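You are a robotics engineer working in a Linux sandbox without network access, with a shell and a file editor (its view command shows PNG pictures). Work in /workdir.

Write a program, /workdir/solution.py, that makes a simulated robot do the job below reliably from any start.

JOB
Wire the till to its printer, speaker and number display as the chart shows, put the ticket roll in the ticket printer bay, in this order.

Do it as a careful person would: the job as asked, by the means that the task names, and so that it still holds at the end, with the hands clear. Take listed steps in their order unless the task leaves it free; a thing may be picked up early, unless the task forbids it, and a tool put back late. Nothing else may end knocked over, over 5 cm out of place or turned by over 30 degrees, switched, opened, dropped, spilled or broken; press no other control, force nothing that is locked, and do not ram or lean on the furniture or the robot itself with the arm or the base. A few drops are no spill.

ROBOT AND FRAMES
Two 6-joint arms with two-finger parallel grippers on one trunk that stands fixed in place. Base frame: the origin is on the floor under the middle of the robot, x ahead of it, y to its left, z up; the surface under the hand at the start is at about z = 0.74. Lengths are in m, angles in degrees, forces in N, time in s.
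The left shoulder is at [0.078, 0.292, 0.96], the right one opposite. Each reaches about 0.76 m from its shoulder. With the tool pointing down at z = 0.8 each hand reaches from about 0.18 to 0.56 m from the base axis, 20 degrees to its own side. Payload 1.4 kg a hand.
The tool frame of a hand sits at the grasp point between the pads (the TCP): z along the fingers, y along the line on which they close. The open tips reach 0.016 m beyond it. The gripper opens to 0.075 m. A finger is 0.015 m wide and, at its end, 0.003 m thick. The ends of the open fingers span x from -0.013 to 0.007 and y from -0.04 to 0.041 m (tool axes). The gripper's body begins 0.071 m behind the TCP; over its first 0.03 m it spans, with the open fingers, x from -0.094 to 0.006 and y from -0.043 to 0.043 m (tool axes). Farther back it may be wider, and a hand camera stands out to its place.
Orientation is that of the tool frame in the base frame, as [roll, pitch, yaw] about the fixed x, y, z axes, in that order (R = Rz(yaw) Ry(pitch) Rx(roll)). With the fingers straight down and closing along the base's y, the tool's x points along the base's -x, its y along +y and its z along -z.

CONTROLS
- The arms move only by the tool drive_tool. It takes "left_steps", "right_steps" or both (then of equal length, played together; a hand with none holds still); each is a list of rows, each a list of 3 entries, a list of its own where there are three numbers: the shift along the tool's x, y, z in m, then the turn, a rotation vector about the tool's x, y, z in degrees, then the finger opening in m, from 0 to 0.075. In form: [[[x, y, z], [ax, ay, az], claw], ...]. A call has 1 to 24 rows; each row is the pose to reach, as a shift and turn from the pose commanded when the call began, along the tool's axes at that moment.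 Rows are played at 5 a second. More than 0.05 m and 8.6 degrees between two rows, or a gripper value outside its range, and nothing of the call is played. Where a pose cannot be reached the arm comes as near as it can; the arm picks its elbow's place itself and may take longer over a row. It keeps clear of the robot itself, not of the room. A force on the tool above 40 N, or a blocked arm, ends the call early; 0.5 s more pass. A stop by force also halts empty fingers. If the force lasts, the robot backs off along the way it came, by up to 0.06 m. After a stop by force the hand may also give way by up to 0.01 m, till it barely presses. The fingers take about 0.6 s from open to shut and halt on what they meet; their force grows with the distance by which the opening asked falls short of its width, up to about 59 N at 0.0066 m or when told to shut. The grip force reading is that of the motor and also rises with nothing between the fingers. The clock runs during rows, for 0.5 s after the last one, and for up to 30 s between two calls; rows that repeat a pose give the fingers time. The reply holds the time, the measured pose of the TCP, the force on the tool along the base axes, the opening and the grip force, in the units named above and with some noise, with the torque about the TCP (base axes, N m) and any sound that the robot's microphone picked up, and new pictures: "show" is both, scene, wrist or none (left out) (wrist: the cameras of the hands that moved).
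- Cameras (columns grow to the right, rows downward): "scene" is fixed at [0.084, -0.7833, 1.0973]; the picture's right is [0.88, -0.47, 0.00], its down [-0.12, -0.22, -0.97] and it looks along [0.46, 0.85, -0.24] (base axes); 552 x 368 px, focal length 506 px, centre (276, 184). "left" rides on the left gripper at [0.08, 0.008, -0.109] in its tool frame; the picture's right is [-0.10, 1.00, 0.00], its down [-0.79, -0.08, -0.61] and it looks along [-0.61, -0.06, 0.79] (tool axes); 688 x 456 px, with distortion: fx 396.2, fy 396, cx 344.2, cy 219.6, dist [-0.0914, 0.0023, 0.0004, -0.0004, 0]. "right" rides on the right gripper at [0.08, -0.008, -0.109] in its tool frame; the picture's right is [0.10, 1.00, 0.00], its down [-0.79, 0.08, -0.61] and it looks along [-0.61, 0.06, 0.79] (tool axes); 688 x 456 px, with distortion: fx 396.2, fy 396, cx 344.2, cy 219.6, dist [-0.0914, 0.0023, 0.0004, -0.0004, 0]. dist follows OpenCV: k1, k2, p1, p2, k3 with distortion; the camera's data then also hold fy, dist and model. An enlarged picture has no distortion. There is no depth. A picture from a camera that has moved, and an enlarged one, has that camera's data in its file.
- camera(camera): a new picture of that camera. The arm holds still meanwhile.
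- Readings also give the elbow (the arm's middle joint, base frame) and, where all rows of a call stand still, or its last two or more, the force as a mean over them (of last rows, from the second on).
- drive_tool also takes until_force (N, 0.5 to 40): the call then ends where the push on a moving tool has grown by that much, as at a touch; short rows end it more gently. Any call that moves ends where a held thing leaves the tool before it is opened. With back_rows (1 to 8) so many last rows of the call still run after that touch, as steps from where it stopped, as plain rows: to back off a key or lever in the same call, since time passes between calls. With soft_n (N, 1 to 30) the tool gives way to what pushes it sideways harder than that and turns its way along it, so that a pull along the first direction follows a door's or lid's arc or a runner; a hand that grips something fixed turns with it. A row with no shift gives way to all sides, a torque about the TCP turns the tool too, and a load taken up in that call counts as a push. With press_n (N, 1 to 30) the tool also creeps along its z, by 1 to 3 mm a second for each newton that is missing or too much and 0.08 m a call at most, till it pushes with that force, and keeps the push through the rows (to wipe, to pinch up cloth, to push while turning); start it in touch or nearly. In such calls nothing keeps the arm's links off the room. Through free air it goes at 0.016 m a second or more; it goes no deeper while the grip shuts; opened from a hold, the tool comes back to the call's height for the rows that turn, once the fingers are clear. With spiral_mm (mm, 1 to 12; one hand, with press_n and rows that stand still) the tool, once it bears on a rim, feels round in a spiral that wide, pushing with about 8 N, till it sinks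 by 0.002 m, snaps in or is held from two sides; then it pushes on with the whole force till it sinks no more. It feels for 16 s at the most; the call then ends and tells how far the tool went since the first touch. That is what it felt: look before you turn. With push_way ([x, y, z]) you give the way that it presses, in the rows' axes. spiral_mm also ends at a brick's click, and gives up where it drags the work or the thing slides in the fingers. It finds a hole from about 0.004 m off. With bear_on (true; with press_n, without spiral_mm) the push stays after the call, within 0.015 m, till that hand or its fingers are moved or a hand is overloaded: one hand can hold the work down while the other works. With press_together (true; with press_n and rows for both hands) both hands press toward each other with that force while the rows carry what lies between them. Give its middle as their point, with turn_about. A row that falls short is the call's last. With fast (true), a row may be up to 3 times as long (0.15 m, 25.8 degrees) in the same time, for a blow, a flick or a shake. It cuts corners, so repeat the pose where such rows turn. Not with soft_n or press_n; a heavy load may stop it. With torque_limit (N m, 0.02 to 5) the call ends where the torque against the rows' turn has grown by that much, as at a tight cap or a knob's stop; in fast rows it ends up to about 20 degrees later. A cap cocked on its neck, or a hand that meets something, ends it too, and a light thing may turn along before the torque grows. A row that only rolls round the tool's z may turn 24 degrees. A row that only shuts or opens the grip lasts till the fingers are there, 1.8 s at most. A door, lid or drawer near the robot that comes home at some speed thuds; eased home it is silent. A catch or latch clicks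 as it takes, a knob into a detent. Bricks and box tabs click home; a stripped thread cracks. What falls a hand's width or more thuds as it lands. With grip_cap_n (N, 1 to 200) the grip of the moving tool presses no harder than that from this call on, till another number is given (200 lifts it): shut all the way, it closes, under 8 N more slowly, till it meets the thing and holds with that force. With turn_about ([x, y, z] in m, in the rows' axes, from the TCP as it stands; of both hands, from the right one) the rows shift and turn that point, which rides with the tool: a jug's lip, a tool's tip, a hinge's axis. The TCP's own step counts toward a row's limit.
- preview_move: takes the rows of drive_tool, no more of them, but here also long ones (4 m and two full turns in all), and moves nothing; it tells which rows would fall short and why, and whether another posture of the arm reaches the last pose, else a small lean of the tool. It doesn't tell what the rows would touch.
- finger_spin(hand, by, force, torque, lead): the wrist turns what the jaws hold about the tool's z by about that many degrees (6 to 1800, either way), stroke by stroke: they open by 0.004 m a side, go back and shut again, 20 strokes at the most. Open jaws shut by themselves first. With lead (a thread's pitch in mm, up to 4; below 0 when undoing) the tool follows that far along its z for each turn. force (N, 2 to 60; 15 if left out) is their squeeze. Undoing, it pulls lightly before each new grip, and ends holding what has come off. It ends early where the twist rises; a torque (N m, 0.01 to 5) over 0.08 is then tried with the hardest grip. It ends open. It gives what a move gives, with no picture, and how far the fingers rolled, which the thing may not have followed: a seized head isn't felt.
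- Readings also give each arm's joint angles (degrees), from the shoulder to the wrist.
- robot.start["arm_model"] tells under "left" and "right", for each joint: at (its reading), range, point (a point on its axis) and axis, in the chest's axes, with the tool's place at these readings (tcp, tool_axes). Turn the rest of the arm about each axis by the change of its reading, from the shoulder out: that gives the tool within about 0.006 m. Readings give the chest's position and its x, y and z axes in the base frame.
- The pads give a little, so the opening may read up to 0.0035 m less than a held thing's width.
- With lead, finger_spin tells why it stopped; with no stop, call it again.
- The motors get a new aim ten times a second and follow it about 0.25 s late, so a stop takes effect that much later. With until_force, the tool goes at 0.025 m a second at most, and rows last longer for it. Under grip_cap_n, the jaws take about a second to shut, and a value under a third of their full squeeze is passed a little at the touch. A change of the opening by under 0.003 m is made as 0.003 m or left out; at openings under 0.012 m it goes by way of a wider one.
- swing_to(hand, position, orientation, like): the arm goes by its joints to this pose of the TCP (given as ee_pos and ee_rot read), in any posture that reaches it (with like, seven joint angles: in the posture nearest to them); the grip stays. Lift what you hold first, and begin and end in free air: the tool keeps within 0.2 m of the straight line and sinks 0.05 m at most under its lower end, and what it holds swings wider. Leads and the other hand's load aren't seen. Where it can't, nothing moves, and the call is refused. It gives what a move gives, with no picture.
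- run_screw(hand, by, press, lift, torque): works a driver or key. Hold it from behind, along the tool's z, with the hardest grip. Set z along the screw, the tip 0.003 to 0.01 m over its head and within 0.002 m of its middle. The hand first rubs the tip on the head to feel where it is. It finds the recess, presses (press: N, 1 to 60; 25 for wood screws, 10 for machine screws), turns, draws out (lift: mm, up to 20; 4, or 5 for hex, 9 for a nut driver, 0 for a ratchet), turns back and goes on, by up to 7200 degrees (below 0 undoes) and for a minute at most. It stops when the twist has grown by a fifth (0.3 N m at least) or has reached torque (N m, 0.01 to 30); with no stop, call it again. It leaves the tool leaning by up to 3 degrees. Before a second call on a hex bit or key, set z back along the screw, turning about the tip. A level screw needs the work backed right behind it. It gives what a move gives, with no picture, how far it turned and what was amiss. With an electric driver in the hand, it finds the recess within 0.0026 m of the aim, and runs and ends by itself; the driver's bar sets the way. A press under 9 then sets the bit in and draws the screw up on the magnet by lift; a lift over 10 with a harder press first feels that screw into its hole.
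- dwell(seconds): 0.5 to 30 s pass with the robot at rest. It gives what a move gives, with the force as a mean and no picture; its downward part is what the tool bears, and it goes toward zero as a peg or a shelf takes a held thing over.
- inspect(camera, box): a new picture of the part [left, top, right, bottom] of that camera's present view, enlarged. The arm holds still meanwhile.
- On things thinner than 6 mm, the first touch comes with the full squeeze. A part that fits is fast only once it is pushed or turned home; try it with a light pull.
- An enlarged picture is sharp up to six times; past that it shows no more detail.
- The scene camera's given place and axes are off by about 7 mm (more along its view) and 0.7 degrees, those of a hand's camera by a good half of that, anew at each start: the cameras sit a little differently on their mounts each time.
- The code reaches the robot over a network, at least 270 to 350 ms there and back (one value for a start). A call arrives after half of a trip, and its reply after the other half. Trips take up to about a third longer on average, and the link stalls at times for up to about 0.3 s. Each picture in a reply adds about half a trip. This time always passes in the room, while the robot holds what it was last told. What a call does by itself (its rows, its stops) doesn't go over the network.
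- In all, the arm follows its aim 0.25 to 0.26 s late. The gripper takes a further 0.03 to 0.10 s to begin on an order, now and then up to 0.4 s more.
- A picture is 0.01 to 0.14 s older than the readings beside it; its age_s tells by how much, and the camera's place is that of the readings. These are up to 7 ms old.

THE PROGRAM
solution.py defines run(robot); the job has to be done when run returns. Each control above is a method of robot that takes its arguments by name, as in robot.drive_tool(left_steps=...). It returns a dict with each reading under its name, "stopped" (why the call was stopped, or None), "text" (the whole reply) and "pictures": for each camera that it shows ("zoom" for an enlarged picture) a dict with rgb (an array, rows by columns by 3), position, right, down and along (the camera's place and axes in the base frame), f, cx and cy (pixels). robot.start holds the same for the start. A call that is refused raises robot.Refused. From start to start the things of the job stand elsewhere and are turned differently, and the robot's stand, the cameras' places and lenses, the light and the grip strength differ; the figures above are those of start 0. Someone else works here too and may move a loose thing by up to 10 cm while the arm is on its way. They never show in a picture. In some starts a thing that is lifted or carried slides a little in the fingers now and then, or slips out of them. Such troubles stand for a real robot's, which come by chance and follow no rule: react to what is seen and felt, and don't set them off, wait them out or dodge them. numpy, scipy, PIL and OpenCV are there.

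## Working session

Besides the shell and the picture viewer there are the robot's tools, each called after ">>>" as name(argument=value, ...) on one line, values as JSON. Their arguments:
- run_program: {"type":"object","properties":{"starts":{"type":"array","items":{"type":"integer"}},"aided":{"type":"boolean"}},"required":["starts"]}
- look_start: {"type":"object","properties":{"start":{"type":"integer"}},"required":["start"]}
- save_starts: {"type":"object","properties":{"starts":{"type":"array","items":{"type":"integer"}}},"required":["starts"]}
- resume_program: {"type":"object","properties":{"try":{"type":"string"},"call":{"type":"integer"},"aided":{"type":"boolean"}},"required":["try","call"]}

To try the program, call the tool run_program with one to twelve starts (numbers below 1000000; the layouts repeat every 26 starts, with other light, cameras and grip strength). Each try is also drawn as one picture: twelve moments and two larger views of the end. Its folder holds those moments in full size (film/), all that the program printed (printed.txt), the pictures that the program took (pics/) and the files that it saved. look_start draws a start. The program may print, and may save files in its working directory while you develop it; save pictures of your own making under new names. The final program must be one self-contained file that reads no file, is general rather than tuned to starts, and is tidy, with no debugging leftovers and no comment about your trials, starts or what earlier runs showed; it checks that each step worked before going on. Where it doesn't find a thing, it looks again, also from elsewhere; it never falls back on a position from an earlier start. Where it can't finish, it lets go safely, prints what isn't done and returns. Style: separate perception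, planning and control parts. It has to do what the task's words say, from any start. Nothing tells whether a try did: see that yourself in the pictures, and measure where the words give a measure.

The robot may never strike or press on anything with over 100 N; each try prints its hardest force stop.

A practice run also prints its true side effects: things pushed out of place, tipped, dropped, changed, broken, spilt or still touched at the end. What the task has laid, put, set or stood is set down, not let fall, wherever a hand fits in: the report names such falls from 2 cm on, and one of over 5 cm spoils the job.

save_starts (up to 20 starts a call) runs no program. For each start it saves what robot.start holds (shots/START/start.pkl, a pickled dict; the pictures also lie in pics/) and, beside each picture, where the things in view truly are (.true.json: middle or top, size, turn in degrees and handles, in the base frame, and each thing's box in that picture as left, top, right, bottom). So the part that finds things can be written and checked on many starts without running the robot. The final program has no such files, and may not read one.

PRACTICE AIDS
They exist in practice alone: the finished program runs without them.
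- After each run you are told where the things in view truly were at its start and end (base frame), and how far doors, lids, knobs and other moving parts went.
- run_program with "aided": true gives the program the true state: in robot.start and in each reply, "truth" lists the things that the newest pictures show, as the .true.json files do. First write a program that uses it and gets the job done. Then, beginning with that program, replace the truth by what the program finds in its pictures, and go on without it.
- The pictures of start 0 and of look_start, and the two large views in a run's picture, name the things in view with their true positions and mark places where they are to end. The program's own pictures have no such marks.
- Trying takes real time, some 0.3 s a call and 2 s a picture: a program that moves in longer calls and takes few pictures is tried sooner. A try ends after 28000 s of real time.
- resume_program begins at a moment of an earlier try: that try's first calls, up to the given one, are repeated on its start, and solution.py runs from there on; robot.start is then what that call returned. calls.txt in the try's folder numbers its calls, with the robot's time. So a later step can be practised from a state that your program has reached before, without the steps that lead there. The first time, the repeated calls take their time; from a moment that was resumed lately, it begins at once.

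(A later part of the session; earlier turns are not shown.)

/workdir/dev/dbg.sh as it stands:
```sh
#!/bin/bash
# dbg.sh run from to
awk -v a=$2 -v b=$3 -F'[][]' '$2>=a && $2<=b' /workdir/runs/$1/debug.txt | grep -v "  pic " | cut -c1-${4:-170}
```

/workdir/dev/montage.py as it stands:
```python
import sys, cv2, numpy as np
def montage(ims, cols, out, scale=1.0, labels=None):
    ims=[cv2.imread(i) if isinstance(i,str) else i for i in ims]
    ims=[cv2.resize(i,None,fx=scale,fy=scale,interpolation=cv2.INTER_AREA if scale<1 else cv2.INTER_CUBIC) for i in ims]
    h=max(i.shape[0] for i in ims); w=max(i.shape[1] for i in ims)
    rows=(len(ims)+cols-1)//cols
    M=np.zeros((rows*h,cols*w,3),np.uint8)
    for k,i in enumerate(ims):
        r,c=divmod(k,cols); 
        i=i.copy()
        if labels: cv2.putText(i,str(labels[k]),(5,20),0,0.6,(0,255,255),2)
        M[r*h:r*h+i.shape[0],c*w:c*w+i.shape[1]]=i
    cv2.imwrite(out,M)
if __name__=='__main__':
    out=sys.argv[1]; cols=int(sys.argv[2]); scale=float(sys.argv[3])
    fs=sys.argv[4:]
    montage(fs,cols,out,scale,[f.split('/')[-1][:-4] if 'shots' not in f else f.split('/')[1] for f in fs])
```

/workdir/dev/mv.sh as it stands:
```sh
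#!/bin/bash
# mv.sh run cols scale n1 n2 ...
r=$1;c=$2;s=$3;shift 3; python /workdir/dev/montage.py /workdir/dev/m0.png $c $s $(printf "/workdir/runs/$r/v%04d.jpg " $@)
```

>>> run_program(starts=[10,27,0,2,3,4,6,7,8,9], aided=true)

```text
start 10: the program ran to its end; ended at 472 s after 320 calls; force stops 0; side effects: none; picture: runs/022_start10/film.png
truly, at the start (base frame, m): blue lead middle [0.311, 0.118, 0.743]; blue plug middle [0.377, 0.008, 0.746], turned -107.0 degrees; blue plug middle [0.427, 0.171, 0.746], turned -107.0 degrees; green lead middle [0.221, -0.184, 0.744]; green plug middle [0.244, -0.082, 0.746], turned -50.0 degrees; green plug middle [0.318, -0.189, 0.746], turned -50.0 degrees; red lead middle [0.244, -0.246, 0.742]; red plug middle [0.393, -0.092, 0.746], turned -98.0 degrees; red plug middle [0.347, -0.434, 0.746], turned -98.0 degrees; ticket roll middle [0.31, 0.407, 0.773], turned 13.0 degrees; roll holder middle [0.31, 0.406, 0.745], turned 13.0 degrees; cream till middle [0.64, -0.076, 0.808], turned -84.0 degrees
truly, at the end (base frame, m): blue lead middle [0.373, 0.077, 0.768]; blue plug middle [0.459, -0.004, 0.785], turned -84.0 degrees; blue plug middle [0.473, 0.16, 0.785], turned -90.0 degrees; green lead middle [0.399, -0.263, 0.777]; green plug middle [0.478, -0.193, 0.785], turned -84.0 degrees; green plug middle [0.473, -0.33, 0.785], turned -90.0 degrees; red lead middle [0.345, -0.295, 0.757]; red plug middle [0.469, -0.113, 0.785], turned -84.0 degrees; red plug middle [0.472, -0.465, 0.785], turned -90.0 degrees; ticket roll middle [0.534, 0.161, 0.849], turned -90.0 degrees; ticket printer bay top [0.534, 0.16, 0.82], turned -90.0 degrees; roll holder middle [0.311, 0.406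, 0.745], turned 13.0 degrees
[51] Plugged the blue lead into the printer.
[97] Plugged the blue lead into the till.
[142] Plugged the green lead into the speaker.
[195] Plugged the green lead into the till.
[242] Plugged the red lead into the display.
[282] Plugged the red lead into the till.
[318] The roll stands in the bay.
[320] The job is done.
[320] real time 659 cpu 35

start 27: the program ran to its end; ended at 491 s after 328 calls; force stops 0; side effects: none; picture: runs/022_start27/film.png
truly, at the start (base frame, m): blue lead middle [0.395, 0.258, 0.743]; blue plug middle [0.465, 0.151, 0.746], turned -105.0 degrees; blue plug middle [0.509, 0.316, 0.746], turned -105.0 degrees; green lead middle [0.353, -0.106, 0.743]; green plug middle [0.425, -0.034, 0.746], turned -85.0 degrees; green plug middle [0.437, -0.163, 0.746], turned -85.0 degrees; red lead middle [0.213, -0.141, 0.72]; red plug middle [0.344, 0.022, 0.746], turned -94.0 degrees; red plug middle [0.322, -0.321, 0.747], turned -93.0 degrees; ticket roll middle [0.495, 0.435, 0.773], turned 15.0 degrees; roll holder middle [0.495, 0.435, 0.745], turned 15.0 degrees
truly, at the end (base frame, m): blue lead middle [0.42, 0.122, 0.768]; blue plug middle [0.498, 0.032, 0.785], turned -85.0 degrees; blue plug middle [0.523, 0.21, 0.785], turned -90.0 degrees; green lead middle [0.441, -0.223, 0.776]; green plug middle [0.516, -0.157, 0.785], turned -85.0 degrees; green plug middle [0.523, -0.28, 0.785], turned -89.0 degrees; red lead middle [0.386, -0.254, 0.757]; red plug middle [0.506, -0.077, 0.785], turned -85.0 degrees; red plug middle [0.521, -0.415, 0.785], turned -90.0 degrees; ticket roll middle [0.584, 0.21, 0.849], turned -90.0 degrees; ticket printer bay top [0.584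, 0.21, 0.82], turned -90.0 degrees; roll holder middle [0.494, 0.434, 0.745], turned 15.0 degrees
[48] Plugged the blue lead into the till.
[91] Plugged the blue lead into the printer.
[134] Plugged the green lead into the speaker.
[180] Plugged the green lead into the till.
[260] Plugged the red lead into the display.
[299] Plugged the red lead into the till.
[326] The roll stands in the bay.
[328] The job is done.
[328] real time 686 cpu 35

start 0: the program ran to its end; ended at 468 s after 327 calls; force stops 0; side effects: none; picture: runs/022_start0/film.png
truly, at the start (base frame, m): blue lead middle [0.355, 0.242, 0.743]; blue plug middle [0.43, 0.139, 0.746], turned -102.0 degrees; blue plug middle [0.465, 0.305, 0.746], turned -102.0 degrees; green lead middle [0.318, -0.036, 0.744]; green plug middle [0.416, -0.01, 0.746], turned -115.0 degrees; green plug middle [0.361, -0.127, 0.746], turned -114.0 degrees; red lead middle [0.335, -0.114, 0.743]; red plug middle [0.448, 0.067, 0.746], turned -86.0 degrees; red plug middle [0.48, -0.275, 0.746], turned -87.0 degrees; ticket roll middle [0.442, 0.464, 0.773], turned -27.0 degrees; roll holder middle [0.442, 0.464, 0.745], turned -27.0 degrees
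truly, at the end (base frame, m): blue lead middle [0.422, 0.226, 0.767]; blue plug middle [0.506, 0.144, 0.785], turned -85.0 degrees; blue plug middle [0.523, 0.31, 0.785], turned -90.0 degrees; green lead middle [0.448, -0.113, 0.771]; green plug middle [0.524, -0.045, 0.785], turned -85.0 degrees; green plug middle [0.524, -0.18, 0.785], turned -90.0 degrees; red lead middle [0.413, -0.177, 0.761]; red plug middle [0.515, 0.034, 0.785], turned -85.0 degrees; red plug middle [0.521, -0.315, 0.785], turned -90.0 degrees; ticket roll middle [0.585, 0.311, 0.849], turned -90.0 degrees; ticket printer bay top [0.584, 0.31, 0.82], turned -90.0 degrees; roll holder middle [0.442, 0.464, 0.745], turned -27.0 degrees
[43] Plugged the blue lead into the printer.
[89] Plugged the blue lead into the till.
[136] Plugged the green lead into the speaker.
[179] Plugged the green lead into the till.
[221] Plugged the red lead into the display.
[255] Trying again, as the red plug is not where it was.
[298] Plugged the red lead into the till.
[325] The roll stands in the bay.
[327] The job is done.
[327] real time 659 cpu 34

start 2: the program ran to its end; ended at 396 s after 294 calls; force stops 0; side effects: none; picture: runs/022_start2/film.png
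truly, at the start (base frame, m): blue lead middle [0.3, 0.289, 0.743]; blue plug middle [0.378, 0.188, 0.746], turned -100.0 degrees; blue plug middle [0.409, 0.355, 0.746], turned -101.0 degrees; green lead middle [0.334, -0.162, 0.743]; green plug middle [0.372, -0.068, 0.746], turned -62.0 degrees; green plug middle [0.433, -0.183, 0.746], turned -62.0 degrees; red lead middle [0.28, -0.154, 0.742]; red plug middle [0.399, 0.025, 0.746], turned -87.0 degrees; red plug middle [0.417, -0.32, 0.746], turned -87.0 degrees; ticket roll middle [0.448, 0.442, 0.773], turned 132.0 degrees; ticket printer bay top [0.534, 0.31, 0.82], turned -90.0 degrees; roll holder middle [0.449, 0.442, 0.745], turned 132.0 degrees; cream till middle [0.642, 0.038, 0.808], turned -96.0 degrees
truly, at the end (base frame, m): blue lead middle [0.383, 0.23, 0.766]; blue plug middle [0.48, 0.146, 0.785], turned -96.0 degrees; blue plug middle [0.473, 0.31, 0.785], turned -90.0 degrees; green lead middle [0.392, -0.111, 0.777]; green plug middle [0.46, -0.043, 0.785], turned -96.0 degrees; green plug middle [0.474, -0.18, 0.785], turned -90.0 degrees; red lead middle [0.347, -0.134, 0.757]; red plug middle [0.467, 0.037, 0.785], turned -96.0 degrees; red plug middle [0.472, -0.315, 0.785], turned -90.0 degrees; ticket roll middle [0.537, 0.307, 0.849], turned 90.0 degrees; ticket printer bay top [0.534, 0.31, 0.82], turned -90.0 degrees; roll holder middle [0.45, 0.442, 0.745], turned 132.0 degrees
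[45] Plugged the blue lead into the till.
[86] Plugged the blue lead into the printer.
[132] Plugged the green lead into the speaker.
[176] Plugged the green lead into the till.
[218] Plugged the red lead into the till.
[265] Plugged the red lead into the display.
[292] The roll stands in the bay.
[294] The job is done.
[294] real time 572 cpu 32

start 3: the program ran to its end; ended at 442 s after 319 calls; force stops 0; side effects: none; picture: runs/022_start3/film.png
truly, at the start (base frame, m): blue lead middle [0.308, -0.029, 0.743]; blue plug middle [0.394, -0.124, 0.746], turned -96.0 degrees; blue plug middle [0.412, 0.045, 0.746], turned -96.0 degrees; green lead middle [0.314, -0.271, 0.743]; green plug middle [0.351, -0.176, 0.746], turned -61.0 degrees; green plug middle [0.412, -0.293, 0.746], turned -62.0 degrees; red lead middle [0.265, -0.351, 0.742]; red plug middle [0.423, -0.205, 0.746], turned -97.0 degrees; red plug middle [0.36, -0.543, 0.746], turned -100.0 degrees; ticket roll middle [0.332, 0.216, 0.773], turned -68.0 degrees; ticket printer bay top [0.534, 0.06, 0.82], turned -90.0 degrees; roll holder middle [0.331, 0.216, 0.745], turned -68.0 degrees; cream till middle [0.647, -0.198, 0.808], turned -92.0 degrees
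truly, at the end (base frame, m): blue lead middle [0.382, -0.021, 0.767]; blue plug middle [0.478, -0.102, 0.785], turned -92.0 degrees; blue plug middle [0.473, 0.06, 0.785], turned -90.0 degrees; green lead middle [0.396, -0.36, 0.777]; green plug middle [0.472, -0.292, 0.785], turned -92.0 degrees; green plug middle [0.473, -0.43, 0.785], turned -91.0 degrees; red lead middle [0.348, -0.385, 0.757]; red plug middle [0.472, -0.212, 0.785], turned -92.0 degrees; red plug middle [0.471, -0.565, 0.785], turned -90.0 degrees; ticket roll middle [0.534, 0.06, 0.849], turned -90.0 degrees; ticket printer bay top [0.534, 0.06, 0.82], turned -90.0 degrees; cream till middle [0.647, -0.198, 0.808], turned -92.0 degrees
[53] Plugged the blue lead into the printer.
[96] Plugged the blue lead into the till.
[138] Plugged the green lead into the speaker.
[180] Plugged the green lead into the till.
[245] Plugged the red lead into the till.
[288] Plugged the red lead into the display.
[317] The roll stands in the bay.
[319] The job is done.
[319] real time 617 cpu 35

start 4: the program ran to its end; ended at 447 s after 331 calls; force stops 0; side effects: none; picture: runs/022_start4/film.png
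truly, at the start (base frame, m): blue lead middle [0.331, 0.229, 0.743]; blue plug middle [0.417, 0.134, 0.746], turned -96.0 degrees; blue plug middle [0.436, 0.303, 0.746], turned -96.0 degrees; green lead middle [0.338, -0.155, 0.743]; green plug middle [0.399, -0.074, 0.746], turned -77.0 degrees; green plug middle [0.428, -0.201, 0.746], turned -77.0 degrees; red lead middle [0.294, -0.169, 0.742]; red plug middle [0.43, -0.002, 0.746], turned -93.0 degrees; red plug middle [0.415, -0.347, 0.746], turned -93.0 degrees; ticket roll middle [0.441, 0.448, 0.773], turned -103.0 degrees; ticket printer bay top [0.534, 0.26, 0.82], turned -90.0 degrees; roll holder middle [0.441, 0.448, 0.745], turned -103.0 degrees
truly, at the end (base frame, m): blue lead middle [0.397, 0.17, 0.767]; blue plug middle [0.504, 0.085, 0.785], turned -95.0 degrees; blue plug middle [0.473, 0.26, 0.785], turned -90.0 degrees; green lead middle [0.405, -0.163, 0.776]; green plug middle [0.49, -0.105, 0.785], turned -94.0 degrees; green plug middle [0.473, -0.23, 0.785], turned -90.0 degrees; red lead middle [0.357, -0.19, 0.756]; red plug middle [0.494, -0.025, 0.785], turned -94.0 degrees; red plug middle [0.472, -0.365, 0.785], turned -90.0 degrees; ticket roll middle [0.534, 0.26, 0.849], turned -90.0 degrees; ticket printer bay top [0.534, 0.26, 0.82], turned -90.0 degrees; roll holder middle [0.441, 0.448, 0.745], turned -103.0 degrees
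[46] Plugged the blue lead into the till.
[91] Plugged the blue lead into the printer.
[123] Trying again, as the green plug has slid in the fingers.
[168] Plugged the green lead into the speaker.
[210] Plugged the green lead into the till.
[260] Plugged the red lead into the display.
[300] Plugged the red lead into the till.
[329] The roll stands in the bay.
[331] The job is done.
[331] real time 641 cpu 37

start 6: the program ran to its end; ended at 440 s after 308 calls; force stops 0; side effects: none; picture: runs/022_start6/film.png
truly, at the start (base frame, m): blue lead middle [0.358, 0.087, 0.743]; blue plug middle [0.419, -0.025, 0.746], turned -110.0 degrees; blue plug middle [0.476, 0.135, 0.746], turned -110.0 degrees; green lead middle [0.336, -0.154, 0.743]; green plug middle [0.436, -0.137, 0.746], turned -121.0 degrees; green plug middle [0.369, -0.249, 0.746], turned -121.0 degrees; red lead middle [0.302, -0.231, 0.742]; red plug middle [0.452, -0.078, 0.746], turned -98.0 degrees; red plug middle [0.406, -0.42, 0.746], turned -98.0 degrees; ticket roll middle [0.489, 0.343, 0.773], turned 85.0 degrees; roll holder middle [0.49, 0.343, 0.745], turned 85.0 degrees
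truly, at the end (base frame, m): blue lead middle [0.419, 0.125, 0.767]; blue plug middle [0.499, 0.035, 0.785], turned -88.0 degrees; blue plug middle [0.523, 0.21, 0.785], turned -90.0 degrees; green lead middle [0.437, -0.222, 0.777]; green plug middle [0.505, -0.155, 0.785], turned -88.0 degrees; green plug middle [0.524, -0.28, 0.785], turned -89.0 degrees; red lead middle [0.383, -0.247, 0.757]; red plug middle [0.5, -0.075, 0.785], turned -88.0 degrees; red plug middle [0.52, -0.415, 0.785], turned -90.0 degrees; ticket roll middle [0.585, 0.21, 0.849], turned 90.0 degrees; ticket printer bay top [0.584, 0.21, 0.82], turned -90.0 degrees; roll holder middle [0.49, 0.344, 0.745], turned 85.0 degrees
[46] Plugged the blue lead into the printer.
[88] Plugged the blue lead into the till.
[144] Plugged the green lead into the till.
[189] Plugged the green lead into the speaker.
[233] Plugged the red lead into the till.
[275] Plugged the red lead into the display.
[306] The roll stands in the bay.
[308] The job is done.
[308] real time 623 cpu 37

start 7: the program ran to its end; ended at 422 s after 289 calls; force stops 0; side effects: none; picture: runs/022_start7/film.png
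truly, at the start (base frame, m): blue lead middle [0.285, 0.135, 0.743]; blue plug middle [0.355, 0.028, 0.746], turned -105.0 degrees; blue plug middle [0.399, 0.192, 0.746], turned -105.0 degrees; green lead middle [0.275, -0.25, 0.743]; green plug middle [0.325, -0.162, 0.746], turned -70.0 degrees; green plug middle [0.37, -0.284, 0.746], turned -70.0 degrees; red lead middle [0.281, -0.271, 0.742]; red plug middle [0.418, -0.106, 0.746], turned -93.0 degrees; red plug middle [0.4, -0.45, 0.746], turned -93.0 degrees; ticket roll middle [0.501, 0.416, 0.773], turned 102.0 degrees; ticket printer bay top [0.534, 0.16, 0.82], turned -90.0 degrees; roll holder middle [0.502, 0.416, 0.745], turned 102.0 degrees; cream till middle [0.643, -0.121, 0.808], turned -97.0 degrees
truly, at the end (base frame, m): blue lead middle [0.385, 0.077, 0.767]; blue plug middle [0.483, -0.011, 0.785], turned -97.0 degrees; blue plug middle [0.473, 0.16, 0.785], turned -90.0 degrees; green lead middle [0.391, -0.263, 0.777]; green plug middle [0.46, -0.199, 0.785], turned -97.0 degrees; green plug middle [0.474, -0.33, 0.785], turned -90.0 degrees; red lead middle [0.345, -0.29, 0.757]; red plug middle [0.467, -0.12, 0.785], turned -97.0 degrees; red plug middle [0.472, -0.465, 0.785], turned -90.0 degrees; ticket roll middle [0.536, 0.159, 0.849], turned 90.0 degrees; ticket printer bay top [0.534, 0.16, 0.82], turned -90.0 degrees; roll holder middle [0.501, 0.417, 0.745], turned 102.0 degrees
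[46] Plugged the blue lead into the till.
[88] Plugged the blue lead into the printer.
[132] Plugged the green lead into the speaker.
[175] Plugged the green lead into the till.
[219] Plugged the red lead into the display.
[260] Plugged the red lead into the till.
[287] The roll stands in the bay.
[289] The job is done.
[289] real time 592 cpu 30

start 8: the program ran to its end; ended at 513 s after 356 calls; force stops 0; side effects: none; picture: runs/022_start8/film.png
truly, at the start (base frame, m): blue lead middle [0.34, 0.32, 0.743]; blue plug middle [0.442, 0.244, 0.746], turned -85.0 degrees; blue plug middle [0.427, 0.413, 0.746], turned -85.0 degrees; green lead middle [0.38, -0.064, 0.743]; green plug middle [0.444, 0.014, 0.746], turned -80.0 degrees; green plug middle [0.468, -0.114, 0.746], turned -80.0 degrees; red lead middle [0.299, -0.069, 0.742]; red plug middle [0.404, 0.118, 0.746], turned -83.0 degrees; red plug middle [0.449, -0.224, 0.746], turned -83.0 degrees; ticket roll middle [0.445, 0.479, 0.773], turned 158.0 degrees; ticket printer bay top [0.584, 0.36, 0.82], turned -90.0 degrees; roll holder middle [0.445, 0.48, 0.745], turned 158.0 degrees; cream till middle [0.671, 0.103, 0.808], turned -89.0 degrees
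truly, at the end (base frame, m): blue lead middle [0.418, 0.279, 0.767]; blue plug middle [0.497, 0.189, 0.785], turned -89.0 degrees; blue plug middle [0.523, 0.36, 0.785], turned -90.0 degrees; green lead middle [0.436, -0.07, 0.777]; green plug middle [0.501, -0.001, 0.785], turned -89.0 degrees; green plug middle [0.524, -0.13, 0.785], turned -89.0 degrees; red lead middle [0.384, -0.098, 0.757]; red plug middle [0.497, 0.079, 0.785], turned -89.0 degrees; red plug middle [0.522, -0.265, 0.785], turned -90.0 degrees; ticket roll middle [0.586, 0.36, 0.849], turned 90.0 degrees; ticket printer bay top [0.584, 0.36, 0.82], turned -90.0 degrees; roll holder middle [0.445, 0.48, 0.745], turned 158.0 degrees
[46] Plugged the blue lead into the till.
[107] Plugged the blue lead into the printer.
[150] Plugged the green lead into the speaker.
[195] Plugged the green lead into the till.
[285] Plugged the red lead into the display.
[325] Plugged the red lead into the till.
[354] The roll stands in the bay.
[356] The job is done.
[356] real time 744 cpu 34

start 9: the program ran to its end; ended at 433 s after 295 calls; force stops 0; side effects: none; picture: runs/022_start9/film.png
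truly, at the start (base frame, m): blue lead middle [0.356, 0.072, 0.743]; blue plug middle [0.471, 0.017, 0.746], turned -74.0 degrees; blue plug middle [0.424, 0.18, 0.746], turned -74.0 degrees; green lead middle [0.363, -0.203, 0.743]; green plug middle [0.43, -0.128, 0.746], turned -82.0 degrees; green plug middle [0.449, -0.257, 0.746], turned -82.0 degrees; red lead middle [0.299, -0.21, 0.742]; red plug middle [0.411, -0.026, 0.746], turned -85.0 degrees; red plug middle [0.443, -0.369, 0.746], turned -85.0 degrees; ticket roll middle [0.449, 0.293, 0.773], turned 7.0 degrees; ticket printer bay top [0.584, 0.21, 0.82], turned -90.0 degrees; roll holder middle [0.449, 0.293, 0.745], turned 7.0 degrees; cream till middle [0.684, -0.037, 0.808], turned -87.0 degrees
truly, at the end (base frame, m): green lead middle [0.444, -0.214, 0.777]; green plug middle [0.517, -0.144, 0.785], turned -87.0 degrees; green plug middle [0.524, -0.28, 0.785], turned -90.0 degrees; red lead middle [0.391, -0.245, 0.757]; red plug middle [0.511, -0.064, 0.785], turned -88.0 degrees; red plug middle [0.521, -0.415, 0.785], turned -90.0 degrees; ticket roll middle [0.586, 0.211, 0.849], turned 90.0 degrees; ticket printer bay top [0.584, 0.21, 0.82], turned -90.0 degrees
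[48] Plugged the blue lead into the printer.
[92] Plugged the blue lead into the till.
[134] Plugged the green lead into the speaker.
[181] Plugged the green lead into the till.
[227] Plugged the red lead into the display.
[266] Plugged the red lead into the till.
[293] The roll stands in the bay.
[295] The job is done.
[295] real time 608 cpu 33
```

```bash
cd /workdir && cp solution.py /tmp/sol_022.py && mkdir -p keep && cat src/*.py > keep/v022.py; dev/dbg.sh 022_start0 221 275 150 | grep -v "PUSH\|held \["; echo; dev/dbg.sh 022_start4 108 150 150 ; echo;  dev/dbg.sh 022_start8 195 262 150 | grep -v "PUSH\|held \["; echo; dev/dbg.sh 022_start8 46 108 150 | grep -v "held \["
```

```text
[221] >>> Plugged the red lead into the display.
[225]   lying red ['(472,98,744.3,h71)']
[225] STUDY right the red lead into the till
[228]  device (516,50,740.0,h5) off [-0.  -0.3  0.6  2.9  1.2 -0.2] mount [ 1.7 -4.4 -3.2  0.4 -0.2  0.6]
[235]   lying red ['(472,99,747.0,h73)']
[236] RELAY
[237] TUG (472,99,747.0,h73) at (457,44,757.9,h-103) tilt 30
[241]  grasp w 0.0015 f [-1.4, -0.9, 2.7]
[248]  laid (448,24,746.0,h5)
[252]   lying red ['(476,78,743.0,h48)']
[255]   lying red ['(476,80,744.4,h48)']
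[255] >>> Trying again, as the red plug is not where it was.
[261]   lying red ['(474,79,744.4,h47)']
[261] STUDY right the red lead into the till
[264]  device (517,50,740.0,h5) off [-0.  -0.2  0.5  2.9  1.3 -0.2] mount [ 1.7 -4.3 -3.2  0.4 -0.2  0.6]
[271]   lying red ['(477,79,746.2,h48)']
[273] PICK right the red lead into the till (477,79,746.2,h48) tilt 40

[109]   lying green ['(469,-192,744.1,h14)', '(441,-63,744.2,h13)']
[111] PICK right the green lead into the speaker (469,-192,744.1,h14) tilt 44
[114]   near ('(471,-190,745.1,h12)', array([ 3. ,  1.3,  0.9,  0. ,  0. , -1.8])) 0.74 true [0.428, -0.201, 0.746] -77.0 90
[116]   near ('(470,-189,745.2,h13)', array([-1.3,  0.5,  0.1,  0. ,  0. ,  0.7])) 0.88 true [0.428, -0.201, 0.746] -77.0 90
[117]  closed in [ 0.2  0.2  0.3  0.3 -0.1  0.3] f [0.3, -1.2, 1.2]
[118]  grasp w 0.0107 f [0.6, 0.1, 1.4]
[119]  picked w 0.0107 [-0.1  0.   0.3  0.1  0.1  0.4]
[122]   glimpse failed
[123]   glimpse failed
[123]   held None 0.00
[123] >>> Trying again, as the green plug has slid in the fingers.
[124]  PUSH -15 0N [0. 0.] 1 -> [-14.7   0.2   0.3   0.    0.1   0. ] f [-1.3 -0.2 -0.2]
[134]   lying green ['(430,-228,745.5,h-2)', '(433,-71,745.0,h17)']
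[134] STUDY right the green lead into the speaker
[137]  device (509,-232,740.0,h-1) off [ 0.  -0.8  0.3 -4.7  0.7 -0.6] mount [ 6.  -3.7 -7.3 -0.2  0.   0.6]
[144]   lying green ['(435,-228,744.0,h-1)', '(436,-71,745.6,h18)']
[146] PICK right the green lead into the speaker (435,-228,744.0,h-1) tilt 44
[149]   near ('(437,-227,744.1,h-1)', array([2.4, 0.5, 0.1, 0. , 0. , 0.3])) 0.88 true [0.398, -0.227, 0.746] -91.0 90

[195] >>> Plugged the green lead into the till.
[201]   lying red ['(434,133,744.5,h10)', '(489,-212,742.8,h8)']
[203] STUDY right the red lead into the display
[210]  device (526,-270,740.0,h-0) off [ 0.  -0.5  0.9  2.1  1.9  0.4] mount [-0.8  3.5  0.3 -0.3  0.2 -0.1]
[217]   lying red ['(454,-228,744.6,h7)']
[219] PICK right the red lead into the display (454,-228,744.6,h7) tilt 48
[222]   near ('(456,-227,744.4,h7)', array([ 1.9,  1. , -0.2,  0. ,  0. ,  0. ])) 0.99 true [0.449, -0.224, 0.746] -83.0 90
[224]   near ('(458,-228,744.5,h7)', array([ 2.2, -1.2,  0.1,  0. ,  0. , -0.6])) 0.97 true [0.449, -0.224, 0.746] -83.0 90
[225]  closed in [ 0.3  0.1 -0.8 -0.1  0.3 -0.1] f [-2.4, -0.9, 3.2]
[226]  grasp w 0.011 f [-0.3, 1.0, 1.1]
[227]  picked w 0.011 [ 0.8  0.  -0.2  0.  -0.3 -0.2]
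[231]  SIGHT [-25.6   1.    2.4   0.1   0.    0.2] true [0.486, -0.264, 0.787] -90.0 90
[233]  SIGHT [-3.9  0.4  0.   0.3  0.2  0.1] true [0.508, -0.265, 0.785] -90.0 90
[236]    ! ['heard: snap'] None
[243]    ! ['heard: pop'] None
[245]  SIGHT [-8.7 -0.8 -1.4  0.5  0.3 -0. ] true [0.503, -0.266, 0.784] -90.0 90
[247]  SIGHT [-3.   0.5  1.9  0.3 -0.2  0.1] true [0.509, -0.265, 0.787] -90.0 90
[249]  SIGHT [-4.1 -0.1 -1.1 -0.1 -0.   0.1] true [0.507, -0.265, 0.784] -90.0 90
[252]    ! ['heard: snap'] None
[259]    ! ['heard: pop'] None
[261]  SIGHT [-7.4 -0.5 -1.1  0.  -0.2 -0.1] true [0.504, -0.266, 0.784] -90.0 90

[46] >>> Plugged the blue lead into the till.
[50]   lying blue ['(450,428,746.3,h29)']
[50] STUDY left the blue lead into the printer
[56]  device (550,373,740.0,h1) off [-0.  -1.   0.6 -3.6  3.  -3. ] mount [-3.3 -2.7  1.3 -0.   0.1  0.2]
[63]   lying blue ['(451,429,746.5,h29)']
[64] RELAY
[65] TUG (451,429,746.5,h29) at (402,399,757.4,h-145) tilt 30
[69]  grasp w 0.0018 f [-0.3, 1.0, 2.8]
[76]  laid (479,372,746.0,h1)
[80]   lying blue ['(479,376,746.4,h7)']
[82] PICK left the blue lead into the printer (479,376,746.4,h7) tilt 36
[85]   near ('(479,376,746.1,h7)', array([ 0.5,  0.3, -0.3,  0. ,  0. , -0.3])) 1.00 true [0.454, 0.363, 0.746] -84.0 90
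[87]   near ('(479,376,746.3,h7)', array([-0.8,  0. ,  0.3,  0. ,  0. ,  0. ])) 1.00 true [0.454, 0.363, 0.746] -84.0 90
[88]  closed in [-0.2  0.7 -0.5 -0.1  0.  -0.2] f [-1.6, -0.6, 2.2]
[89]  grasp w 0.0147 f [-1.6, -0.5, 1.1]
[90]  picked w 0.0147 [ 0.2  0.  -0.5  0.  -0.  -0.2]
[94]  SIGHT [-18.4   2.4  -0.1  -0.1  -0.7   0.5] true [0.49, 0.362, 0.785] -90.0 90
[96]  SIGHT [-4.4  1.7  0.4 -0.1 -0.6  0. ] true [0.504, 0.362, 0.786] -90.0 90
[98]  SIGHT [-3.5 -0.4  0.5  0.1  0.1 -0.2] true [0.505, 0.36, 0.786] -90.0 89
[99]  PUSH 0 0N [0. 0.] 1 -> [ 0.4  0.3  1.4  0.1  0.  -0.2] f [-2.2  0.   1.4]
[100]  PUSH 4 4N [0. 0.] 1 -> [ 7.   0.5  2.3  0.1 -0.7 -0.2] f [ 2.8  1.4 -1.9]
[101]  PUSH 10 9N [0. 0.] 1 -> [13.5 -0.1  2.9 -0.1 -0.7 -0.2] f [-7.8 -0.6  0.8]
[102]  PUSH 14 12N [0. 0.] 1 -> [15.6 -0.9  3.1 -0.2 -0.3 -0.1] f [-17.7  -2.1   3.8]
[103]    ! ['heard: snap'] None
[103]  PUSH 14 15N [0. 0.] 1 -> [20.4 -0.3  4.5 -0.1 -1.6 -0.1] f [-11.6  -1.9  -1.6]
[104]  PUSH 14 -3N [0. 0.] 1 -> [14.8  1.2  0.3  0.  -0.3  0.2] f [4.2 0.8 1.9]
[105]  PUSH 14 0N [0. 0.] 1 -> [16.   0.5  0.9 -0.1 -0.5 -0. ] f [0.7 0.2 0.7]
[107] >>> Plugged the blue lead into the printer.
```

```bash
cd /workdir && dev/dbg.sh 022_start8 233 286 150 | grep -v "held \["; dev/mv.sh 022_start4 3 0.6 116 122 123 134 ; cp dev/m0.png dev/m1.png; dev/mv.sh 022_start0 3 0.6 225 235 252
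```

```text
[233]  SIGHT [-3.9  0.4  0.   0.3  0.2  0.1] true [0.508, -0.265, 0.785] -90.0 90
[234]  PUSH 0 0N [0. 0.] 1 -> [-0.2 -0.4  0.3  0.3  0.1 -0. ] f [-1.9  0.2  0.5]
[235]  PUSH 4 4N [0. 0.] 1 -> [ 4.1  0.1  0.7  0.1 -0.   0. ] f [-7.8 -0.4  2.1]
[236]    ! ['heard: snap'] None
[236]  PUSH 10 9N [0. 0.] 1 -> [11.5 -0.6  2.2 -0.2 -0.3 -0.2] f [-12.9  -1.8   0.3]
[237]  PUSH 11 12N [0. 0.] 1 -> [13.5 -1.1  3.  -0.  -0.5 -0. ] f [-13.3   0.1   1.3]
[238]  PUSH 11 15N [0. 0.] 1 -> [14.1 -1.2  3.2 -0.1 -0.6 -0.1] f [-16.7  -0.2   3.6]
[239]  PUSH 11 18N [0. 0.] 1 -> [14.7 -1.2  4.4 -0.2 -0.8 -0.3] f [-21.3  -1.4   1.4]
[240]  PUSH 11 21N [0. 0.] 1 -> [15.3 -1.2  5.2 -0.2 -0.9 -0.3] f [-22.5  -1.9   0.7]
[241]  PUSH 11 -3N [0. 0.] 1 -> [ 9.9 -1.5 -0.8 -0.1  0.2 -0.2] f [-3.   1.4  3.9]
[242]  PUSH 11 0N [0. 0.] 1 -> [10.2 -1.  -0.5  0.   0.3 -0.1] f [-3.2  0.3  5.3]
[243]    ! ['heard: pop'] None
[243]  PUSH -8 0N [0. 0.] 1 -> [-8.1 -0.3 -0.8  0.1  0.1  0. ] f [ 4.8  0.1 -3.9]
[245]  SIGHT [-8.7 -0.8 -1.4  0.5  0.3 -0. ] true [0.503, -0.266, 0.784] -90.0 90
[247]  SIGHT [-3.   0.5  1.9  0.3 -0.2  0.1] true [0.509, -0.265, 0.787] -90.0 90
[249]  SIGHT [-4.1 -0.1 -1.1 -0.1 -0.   0.1] true [0.507, -0.265, 0.784] -90.0 90
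[250]  PUSH 0 0N [0. 0.] 1 -> [-0.7 -0.2 -0.4 -0.  -0.1  0.1] f [ 0.1  1.  -0.4]
[251]  PUSH 4 4N [0. 0.] 1 -> [ 3.9 -0.8  0.9 -0.2 -0.2 -0. ] f [-7.5 -0.7  1.3]
[252]    ! ['heard: snap'] None
[252]  PUSH 10 9N [0. 0.] 1 -> [10.8 -1.2  2.1 -0.2 -0.4 -0.2] f [-12.   -0.4   0.7]
[253]  PUSH 11 12N [0. 0.] 1 -> [13.1 -1.1  3.  -0.2 -0.3 -0.2] f [-15.5  -0.9   1. ]
[254]  PUSH 11 15N [0. 0.] 1 -> [13.7 -1.6  3.5 -0.2 -0.6 -0.3] f [-15.7  -0.7   3. ]
[255]  PUSH 11 18N [0. 0.] 1 -> [14.6 -1.5  4.4 -0.2 -0.7 -0.3] f [-20.5  -0.4  -0.1]
[256]  PUSH 11 21N [0. 0.] 1 -> [15.4 -1.6  4.9 -0.3 -0.8 -0.3] f [-23.8  -1.1   2.7]
[257]  PUSH 11 -3N [0. 0.] 1 -> [ 9.5 -1.6 -1.1 -0.2  0.3 -0.1] f [1.  0.  3.2]
[258]  PUSH 11 0N [0. 0.] 1 -> [10.3 -0.2 -0.4 -0.1  0.1 -0.1] f [-1.8 -0.1  3.1]
[259]    ! ['heard: pop'] None
[259]  PUSH -8 0N [0. 0.] 1 -> [-7.9 -0.6 -0.9 -0.  -0.2 -0. ] f [ 2.7  0.8 -1. ]
[261]  SIGHT [-7.4 -0.5 -1.1  0.  -0.2 -0.1] true [0.504, -0.266, 0.784] -90.0 90
[263]  SIGHT [-4.4 -0.2 -0.8 -0.1 -0.3 -0.2] true [0.507, -0.265, 0.784] -90.0 91
[264]  PUSH 0 0N [ 0.  -1.5] 1 -> [ 0.2 -0.2 -1.8 -0.  -0.3 -0.2] f [-2.3  0.1  0.1]
[265]  PUSH 4 4N [ 0.  -1.5] 1 -> [ 4.6 -0.5  0.5 -0.3 -0.3 -0.1] f [-9.  -1.3  3.7]
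[266]    ! ['heard: snap'] None
[266]  PUSH 10 9N [ 0.  -1.5] 1 -> [12.6 -1.3  1.9 -0.3 -0.9 -0.1] f [-13.8  -0.1   1.8]
[267]  PUSH 11 12N [0. 0.] 1 -> [13.4 -1.2  2.9 -0.4 -0.6 -0.3] f [-12.8  -0.4   1.5]
[268]  PUSH 11 15N [0. 0.] 1 -> [14.1 -1.2  3.6 -0.2 -0.7 -0.2] f [-15.4  -0.3   3.3]
[269]  PUSH 11 18N [0. 0.] 1 -> [14.9 -1.   4.4 -0.2 -0.8 -0.3] f [-18.9  -1.2  -0.2]
[270]  PUSH 11 21N [0. 0.] 1 -> [15.7 -1.7  5.1 -0.2 -1.  -0.3] f [-19.7   1.    0.3]
[271]  PUSH 11 -3N [0. 0.] 1 -> [ 9.6 -1.  -0.3 -0.1  0.  -0.1] f [ 5.3  1.8 -0.5]
[272]  PUSH 11 0N [0. 0.] 1 -> [10.3  0.3  0.1 -0.1  0.1  0. ] f [-0.6  0.2  3.7]
[273]    ! ['heard: pop'] None
[273]  PUSH -8 0N [0. 0.] 1 -> [-8.6 -0.1 -1.7  0.   0.   0.2] f [ 2.4 -0.3 -1.7]
[275]  SIGHT [-8.  -0.9 -2.   0.1 -0.1 -0. ] true [0.503, -0.266, 0.783] -90.0 90
[277]  SIGHT [-3.7  1.8  1.1 -0.1 -0.3  0.2] true [0.507, -0.263, 0.786] -90.0 90
[278]  PUSH 0 0N [1.5 0. ] 1 -> [ 0.2  1.4  0.4 -0.1 -0.3  0.1] f [-2.  -0.7 -0.1]
[279]  PUSH 4 4N [1.5 0. ] 1 -> [ 4.8  0.   0.9 -0.3 -0.1 -0.2] f [ 0.   0.6 -1.4]
[280]  PUSH 10 9N [1.5 0. ] 1 -> [ 9.8 -0.6  1.6 -0.4 -0.3 -0.4] f [-18.2  -2.4   5.5]
[281]    ! ['heard: snap'] None
[281]  PUSH 11 12N [0. 0.] 1 -> [14.4 -1.6  2.9 -0.2 -0.8 -0.3] f [-11.4  -0.4  -0.8]
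[282]  PUSH 11 -3N [0. 0.] 1 -> [10.6 -0.2 -0.6 -0.2  0.  -0.2] f [ 1.4  0.  -0.4]
[283]  PUSH 11 0N [0. 0.] 1 -> [11.1 -0.4 -0.  -0.1 -0.2 -0.1] f [-1.2  0.1  0.6]
[285] >>> Plugged the red lead into the display.
```

View /workdir/dev/m1.png

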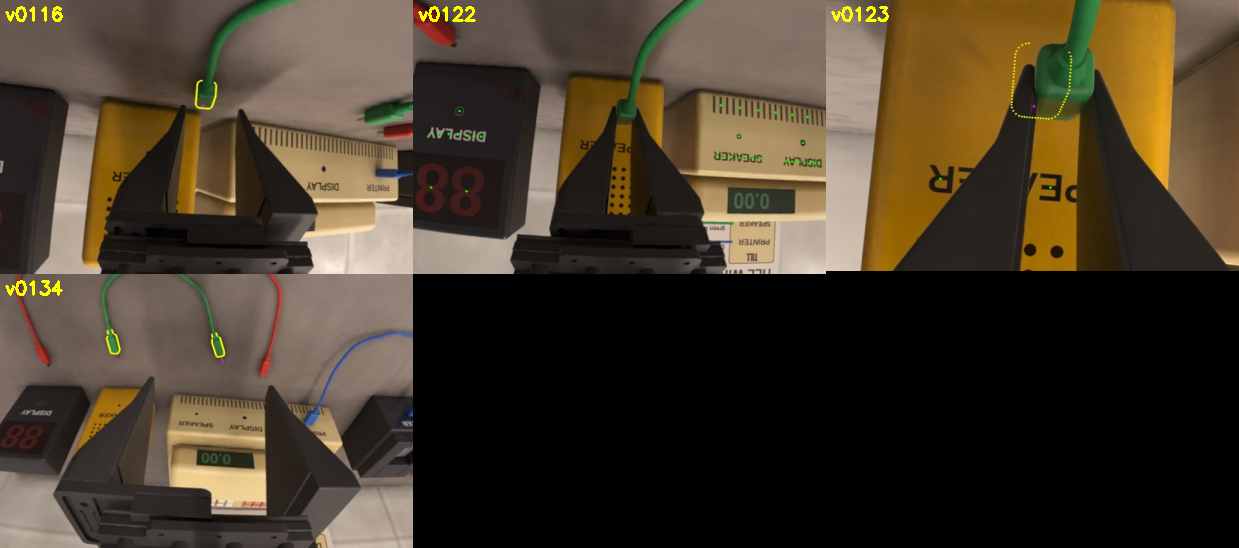

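View /workdir/dev/m0.png

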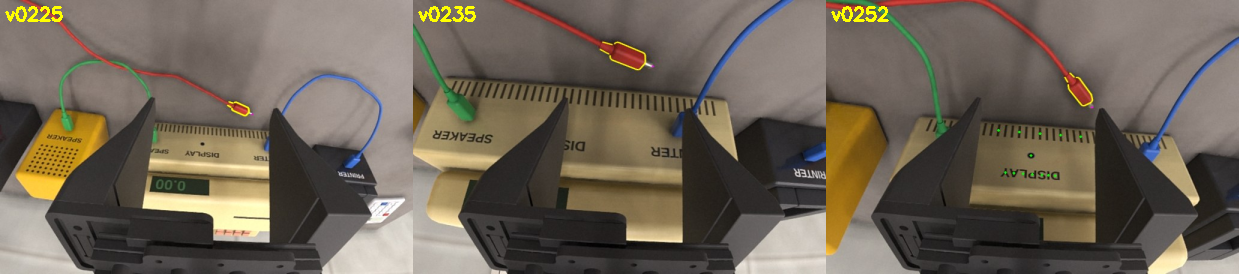

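```bash
cd /workdir && awk -F'[][]' '$2>=91 && $2<=168' runs/022_start4/debug.txt | cut -c1-170 | grep -v PUSH; cat dev/src.py; dev/mv.sh 022_start4 3 0.6 95 98 101 106 109 114 134 137 144
```

```text
[91] >>> Plugged the blue lead into the printer.
[96]   pic r {} 0.9s
[96]   lying green ['(398,-90,744.2,h12)', '(428,-212,743.3,h15)']
[96] STUDY right the green lead into the speaker
[99]   pic r {'speaker': 16, 'display': 8} 1.3s
[102]   pic r {'speaker': 17, 'display': 9} 0.9s
[102]  device (513,-226,740.0,h-1) off [ 0.  -0.5 -0.2 -4.4  0.5  0.2] mount [ 3.6  0.3 -6.   0.  -0.2  0. ]
[109]   pic r {} 0.4s
[109]   lying green ['(469,-192,744.1,h14)', '(441,-63,744.2,h13)']
[111] PICK right the green lead into the speaker (469,-192,744.1,h14) tilt 44
[114]   pic r {} 0.6s
[114]   near ('(471,-190,745.1,h12)', array([ 3. ,  1.3,  0.9,  0. ,  0. , -1.8])) 0.74 true [0.428, -0.201, 0.746] -77.0 90
[116]   pic r {} 0.6s
[116]   near ('(470,-189,745.2,h13)', array([-1.3,  0.5,  0.1,  0. ,  0. ,  0.7])) 0.88 true [0.428, -0.201, 0.746] -77.0 90
[117]  closed in [ 0.2  0.2  0.3  0.3 -0.1  0.3] f [0.3, -1.2, 1.2]
[118]  grasp w 0.0107 f [0.6, 0.1, 1.4]
[119]  picked w 0.0107 [-0.1  0.   0.3  0.1  0.1  0.4]
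[122]   pic r {'till': 22, 'display': 10} 0.7s
[122]   glimpse failed
[123]   pic r {'speaker': 2} 0.2s
[123]   glimpse failed
[123]   held None 0.00
[123] >>> Trying again, as the green plug has slid in the fingers.
[134]   pic r {} 0.3s
[134]   lying green ['(430,-228,745.5,h-2)', '(433,-71,745.0,h17)']
[134] STUDY right the green lead into the speaker
[137]   pic r {'till': 13, 'speaker': 20, 'display': 9} 0.3s
[137]  device (509,-232,740.0,h-1) off [ 0.  -0.8  0.3 -4.7  0.7 -0.6] mount [ 6.  -3.7 -7.3 -0.2  0.   0.6]
[144]   pic r {'speaker': 17, 'display': 9} 0.3s
[144]   lying green ['(435,-228,744.0,h-1)', '(436,-71,745.6,h18)']
[146] PICK right the green lead into the speaker (435,-228,744.0,h-1) tilt 44
[149]   pic r {'till': 18, 'display': 10} 0.2s
[149]   near ('(437,-227,744.1,h-1)', array([2.4, 0.5, 0.1, 0. , 0. , 0.3])) 0.88 true [0.398, -0.227, 0.746] -91.0 90
[151]   pic r {'till': 15, 'display': 10} 0.2s
[151]   near ('(437,-228,744.5,h-2)', array([-0.6, -0.8,  0.4,  0. ,  0. , -1.4])) 0.76 true [0.398, -0.227, 0.746] -91.0 90
[152]  closed in [ 0.3  0.7 -0.4 -0.  -0.1 -0.1] f [-0.2, -1.1, 2.1]
[153]  grasp w 0.0109 f [-1.5, 0.5, 2.6]
[154]  picked w 0.0109 [ 0.5  0.  -0.1  0.   0.1 -0.1]
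[157]   pic r {'till': 22, 'display': 10} 0.2s
[158]   pic r {'speaker': 1} 0.2s
[158]   held [-4.7  0.2  0.1  1.3  0.7 -0.1] 0.97
[158]  SIGHT [-26.    2.2  -1.1   1.2   0.9   0. ] true [0.431, -0.228, 0.785] -90.0 89
[160]   pic r {} 0.1s
[160]   held [-0.5  0.2  0.3  0.4  0.2  0.1] 0.84
[160]  SIGHT [-6.3 -0.7 -0.5  0.8  0.3 -0.1] true [0.451, -0.231, 0.785] -90.0 90
[164]    ! ['heard: snap'] None
[168] >>> Plugged the green lead into the speaker.
import os
os.environ['OMP_NUM_THREADS']='1';os.environ['OPENBLAS_NUM_THREADS']='1'
import glob,sys,pickle,time,json
sys.path.insert(0,'/workdir/dev')
from montage import montage
for _f in sorted(glob.glob('/workdir/src/*.py')): exec(compile(open(_f).read(),_f,'exec'))
np.set_printoptions(suppress=True,linewidth=200,precision=2)
U=np.array([MM]*3+[DEG]*3)
def rtool(r,h): return frame(Rotation.from_euler('xyz',r[h+'_ee_rot'],degrees=True).as_matrix(),r[h+'_ee_pos'])
def truths(s):
    L={}
    for ss in (s%26,s%26+26):
      if ss<40:
       for c in ['scene','left','right']:
        for t in json.load(open(f'/workdir/shots/{ss}/pics/000_{c}.true.json'))['things']: L[(t['name'],str(t.get('centre')))]=t
    return list(L.values())
exec(open('/workdir/dev/replay.py').read())[ WARN:0@0.009] global loadsave.cpp:275 findDecoder imread_('/workdir/runs/022_start4/v0095.jpg'): can't open/read file: check file path/integrity
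[ WARN:0@0.009] global loadsave.cpp:275 findDecoder imread_('/workdir/runs/022_start4/v0098.jpg'): can't open/read file: check file path/integrity
[ WARN:0@0.009] global loadsave.cpp:275 findDecoder imread_('/workdir/runs/022_start4/v0101.jpg'): can't open/read file: check file path/integrity
[ WARN:0@0.009] global loadsave.cpp:275 findDecoder imread_('/workdir/runs/022_start4/v0106.jpg'): can't open/read file: check file path/integrity
Traceback (most recent call last):
  File "/workdir/dev/montage.py", line 17, in <module>
    montage(fs,cols,out,scale,[f.split('/')[-1][:-4] if 'shots' not in f else f.split('/')[1] for f in fs])
    ~~~~~~~^^^^^^^^^^^^^^^^^^^^^^^^^^^^^^^^^^^^^^^^^^^^^^^^^^^^^^^^^^^^^^^^^^^^^^^^^^^^^^^^^^^^^^^^^^^^^^^^
  File "/workdir/dev/montage.py", line 4, in montage
    ims=[cv2.resize(i,None,fx=scale,fy=scale,interpolation=cv2.INTER_AREA if scale<1 else cv2.INTER_CUBIC) for i in ims]
         ~~~~~~~~~~^^^^^^^^^^^^^^^^^^^^^^^^^^^^^^^^^^^^^^^^^^^^^^^^^^^^^^^^^^^^^^^^^^^^^^^^^^^^^^^^^^^^^^^
cv2.error: OpenCV(4.12.0) /io/opencv/modules/imgproc/src/resize.cpp:4208: error: (-215:Assertion failed) !ssize.empty() in function 'resize'
```

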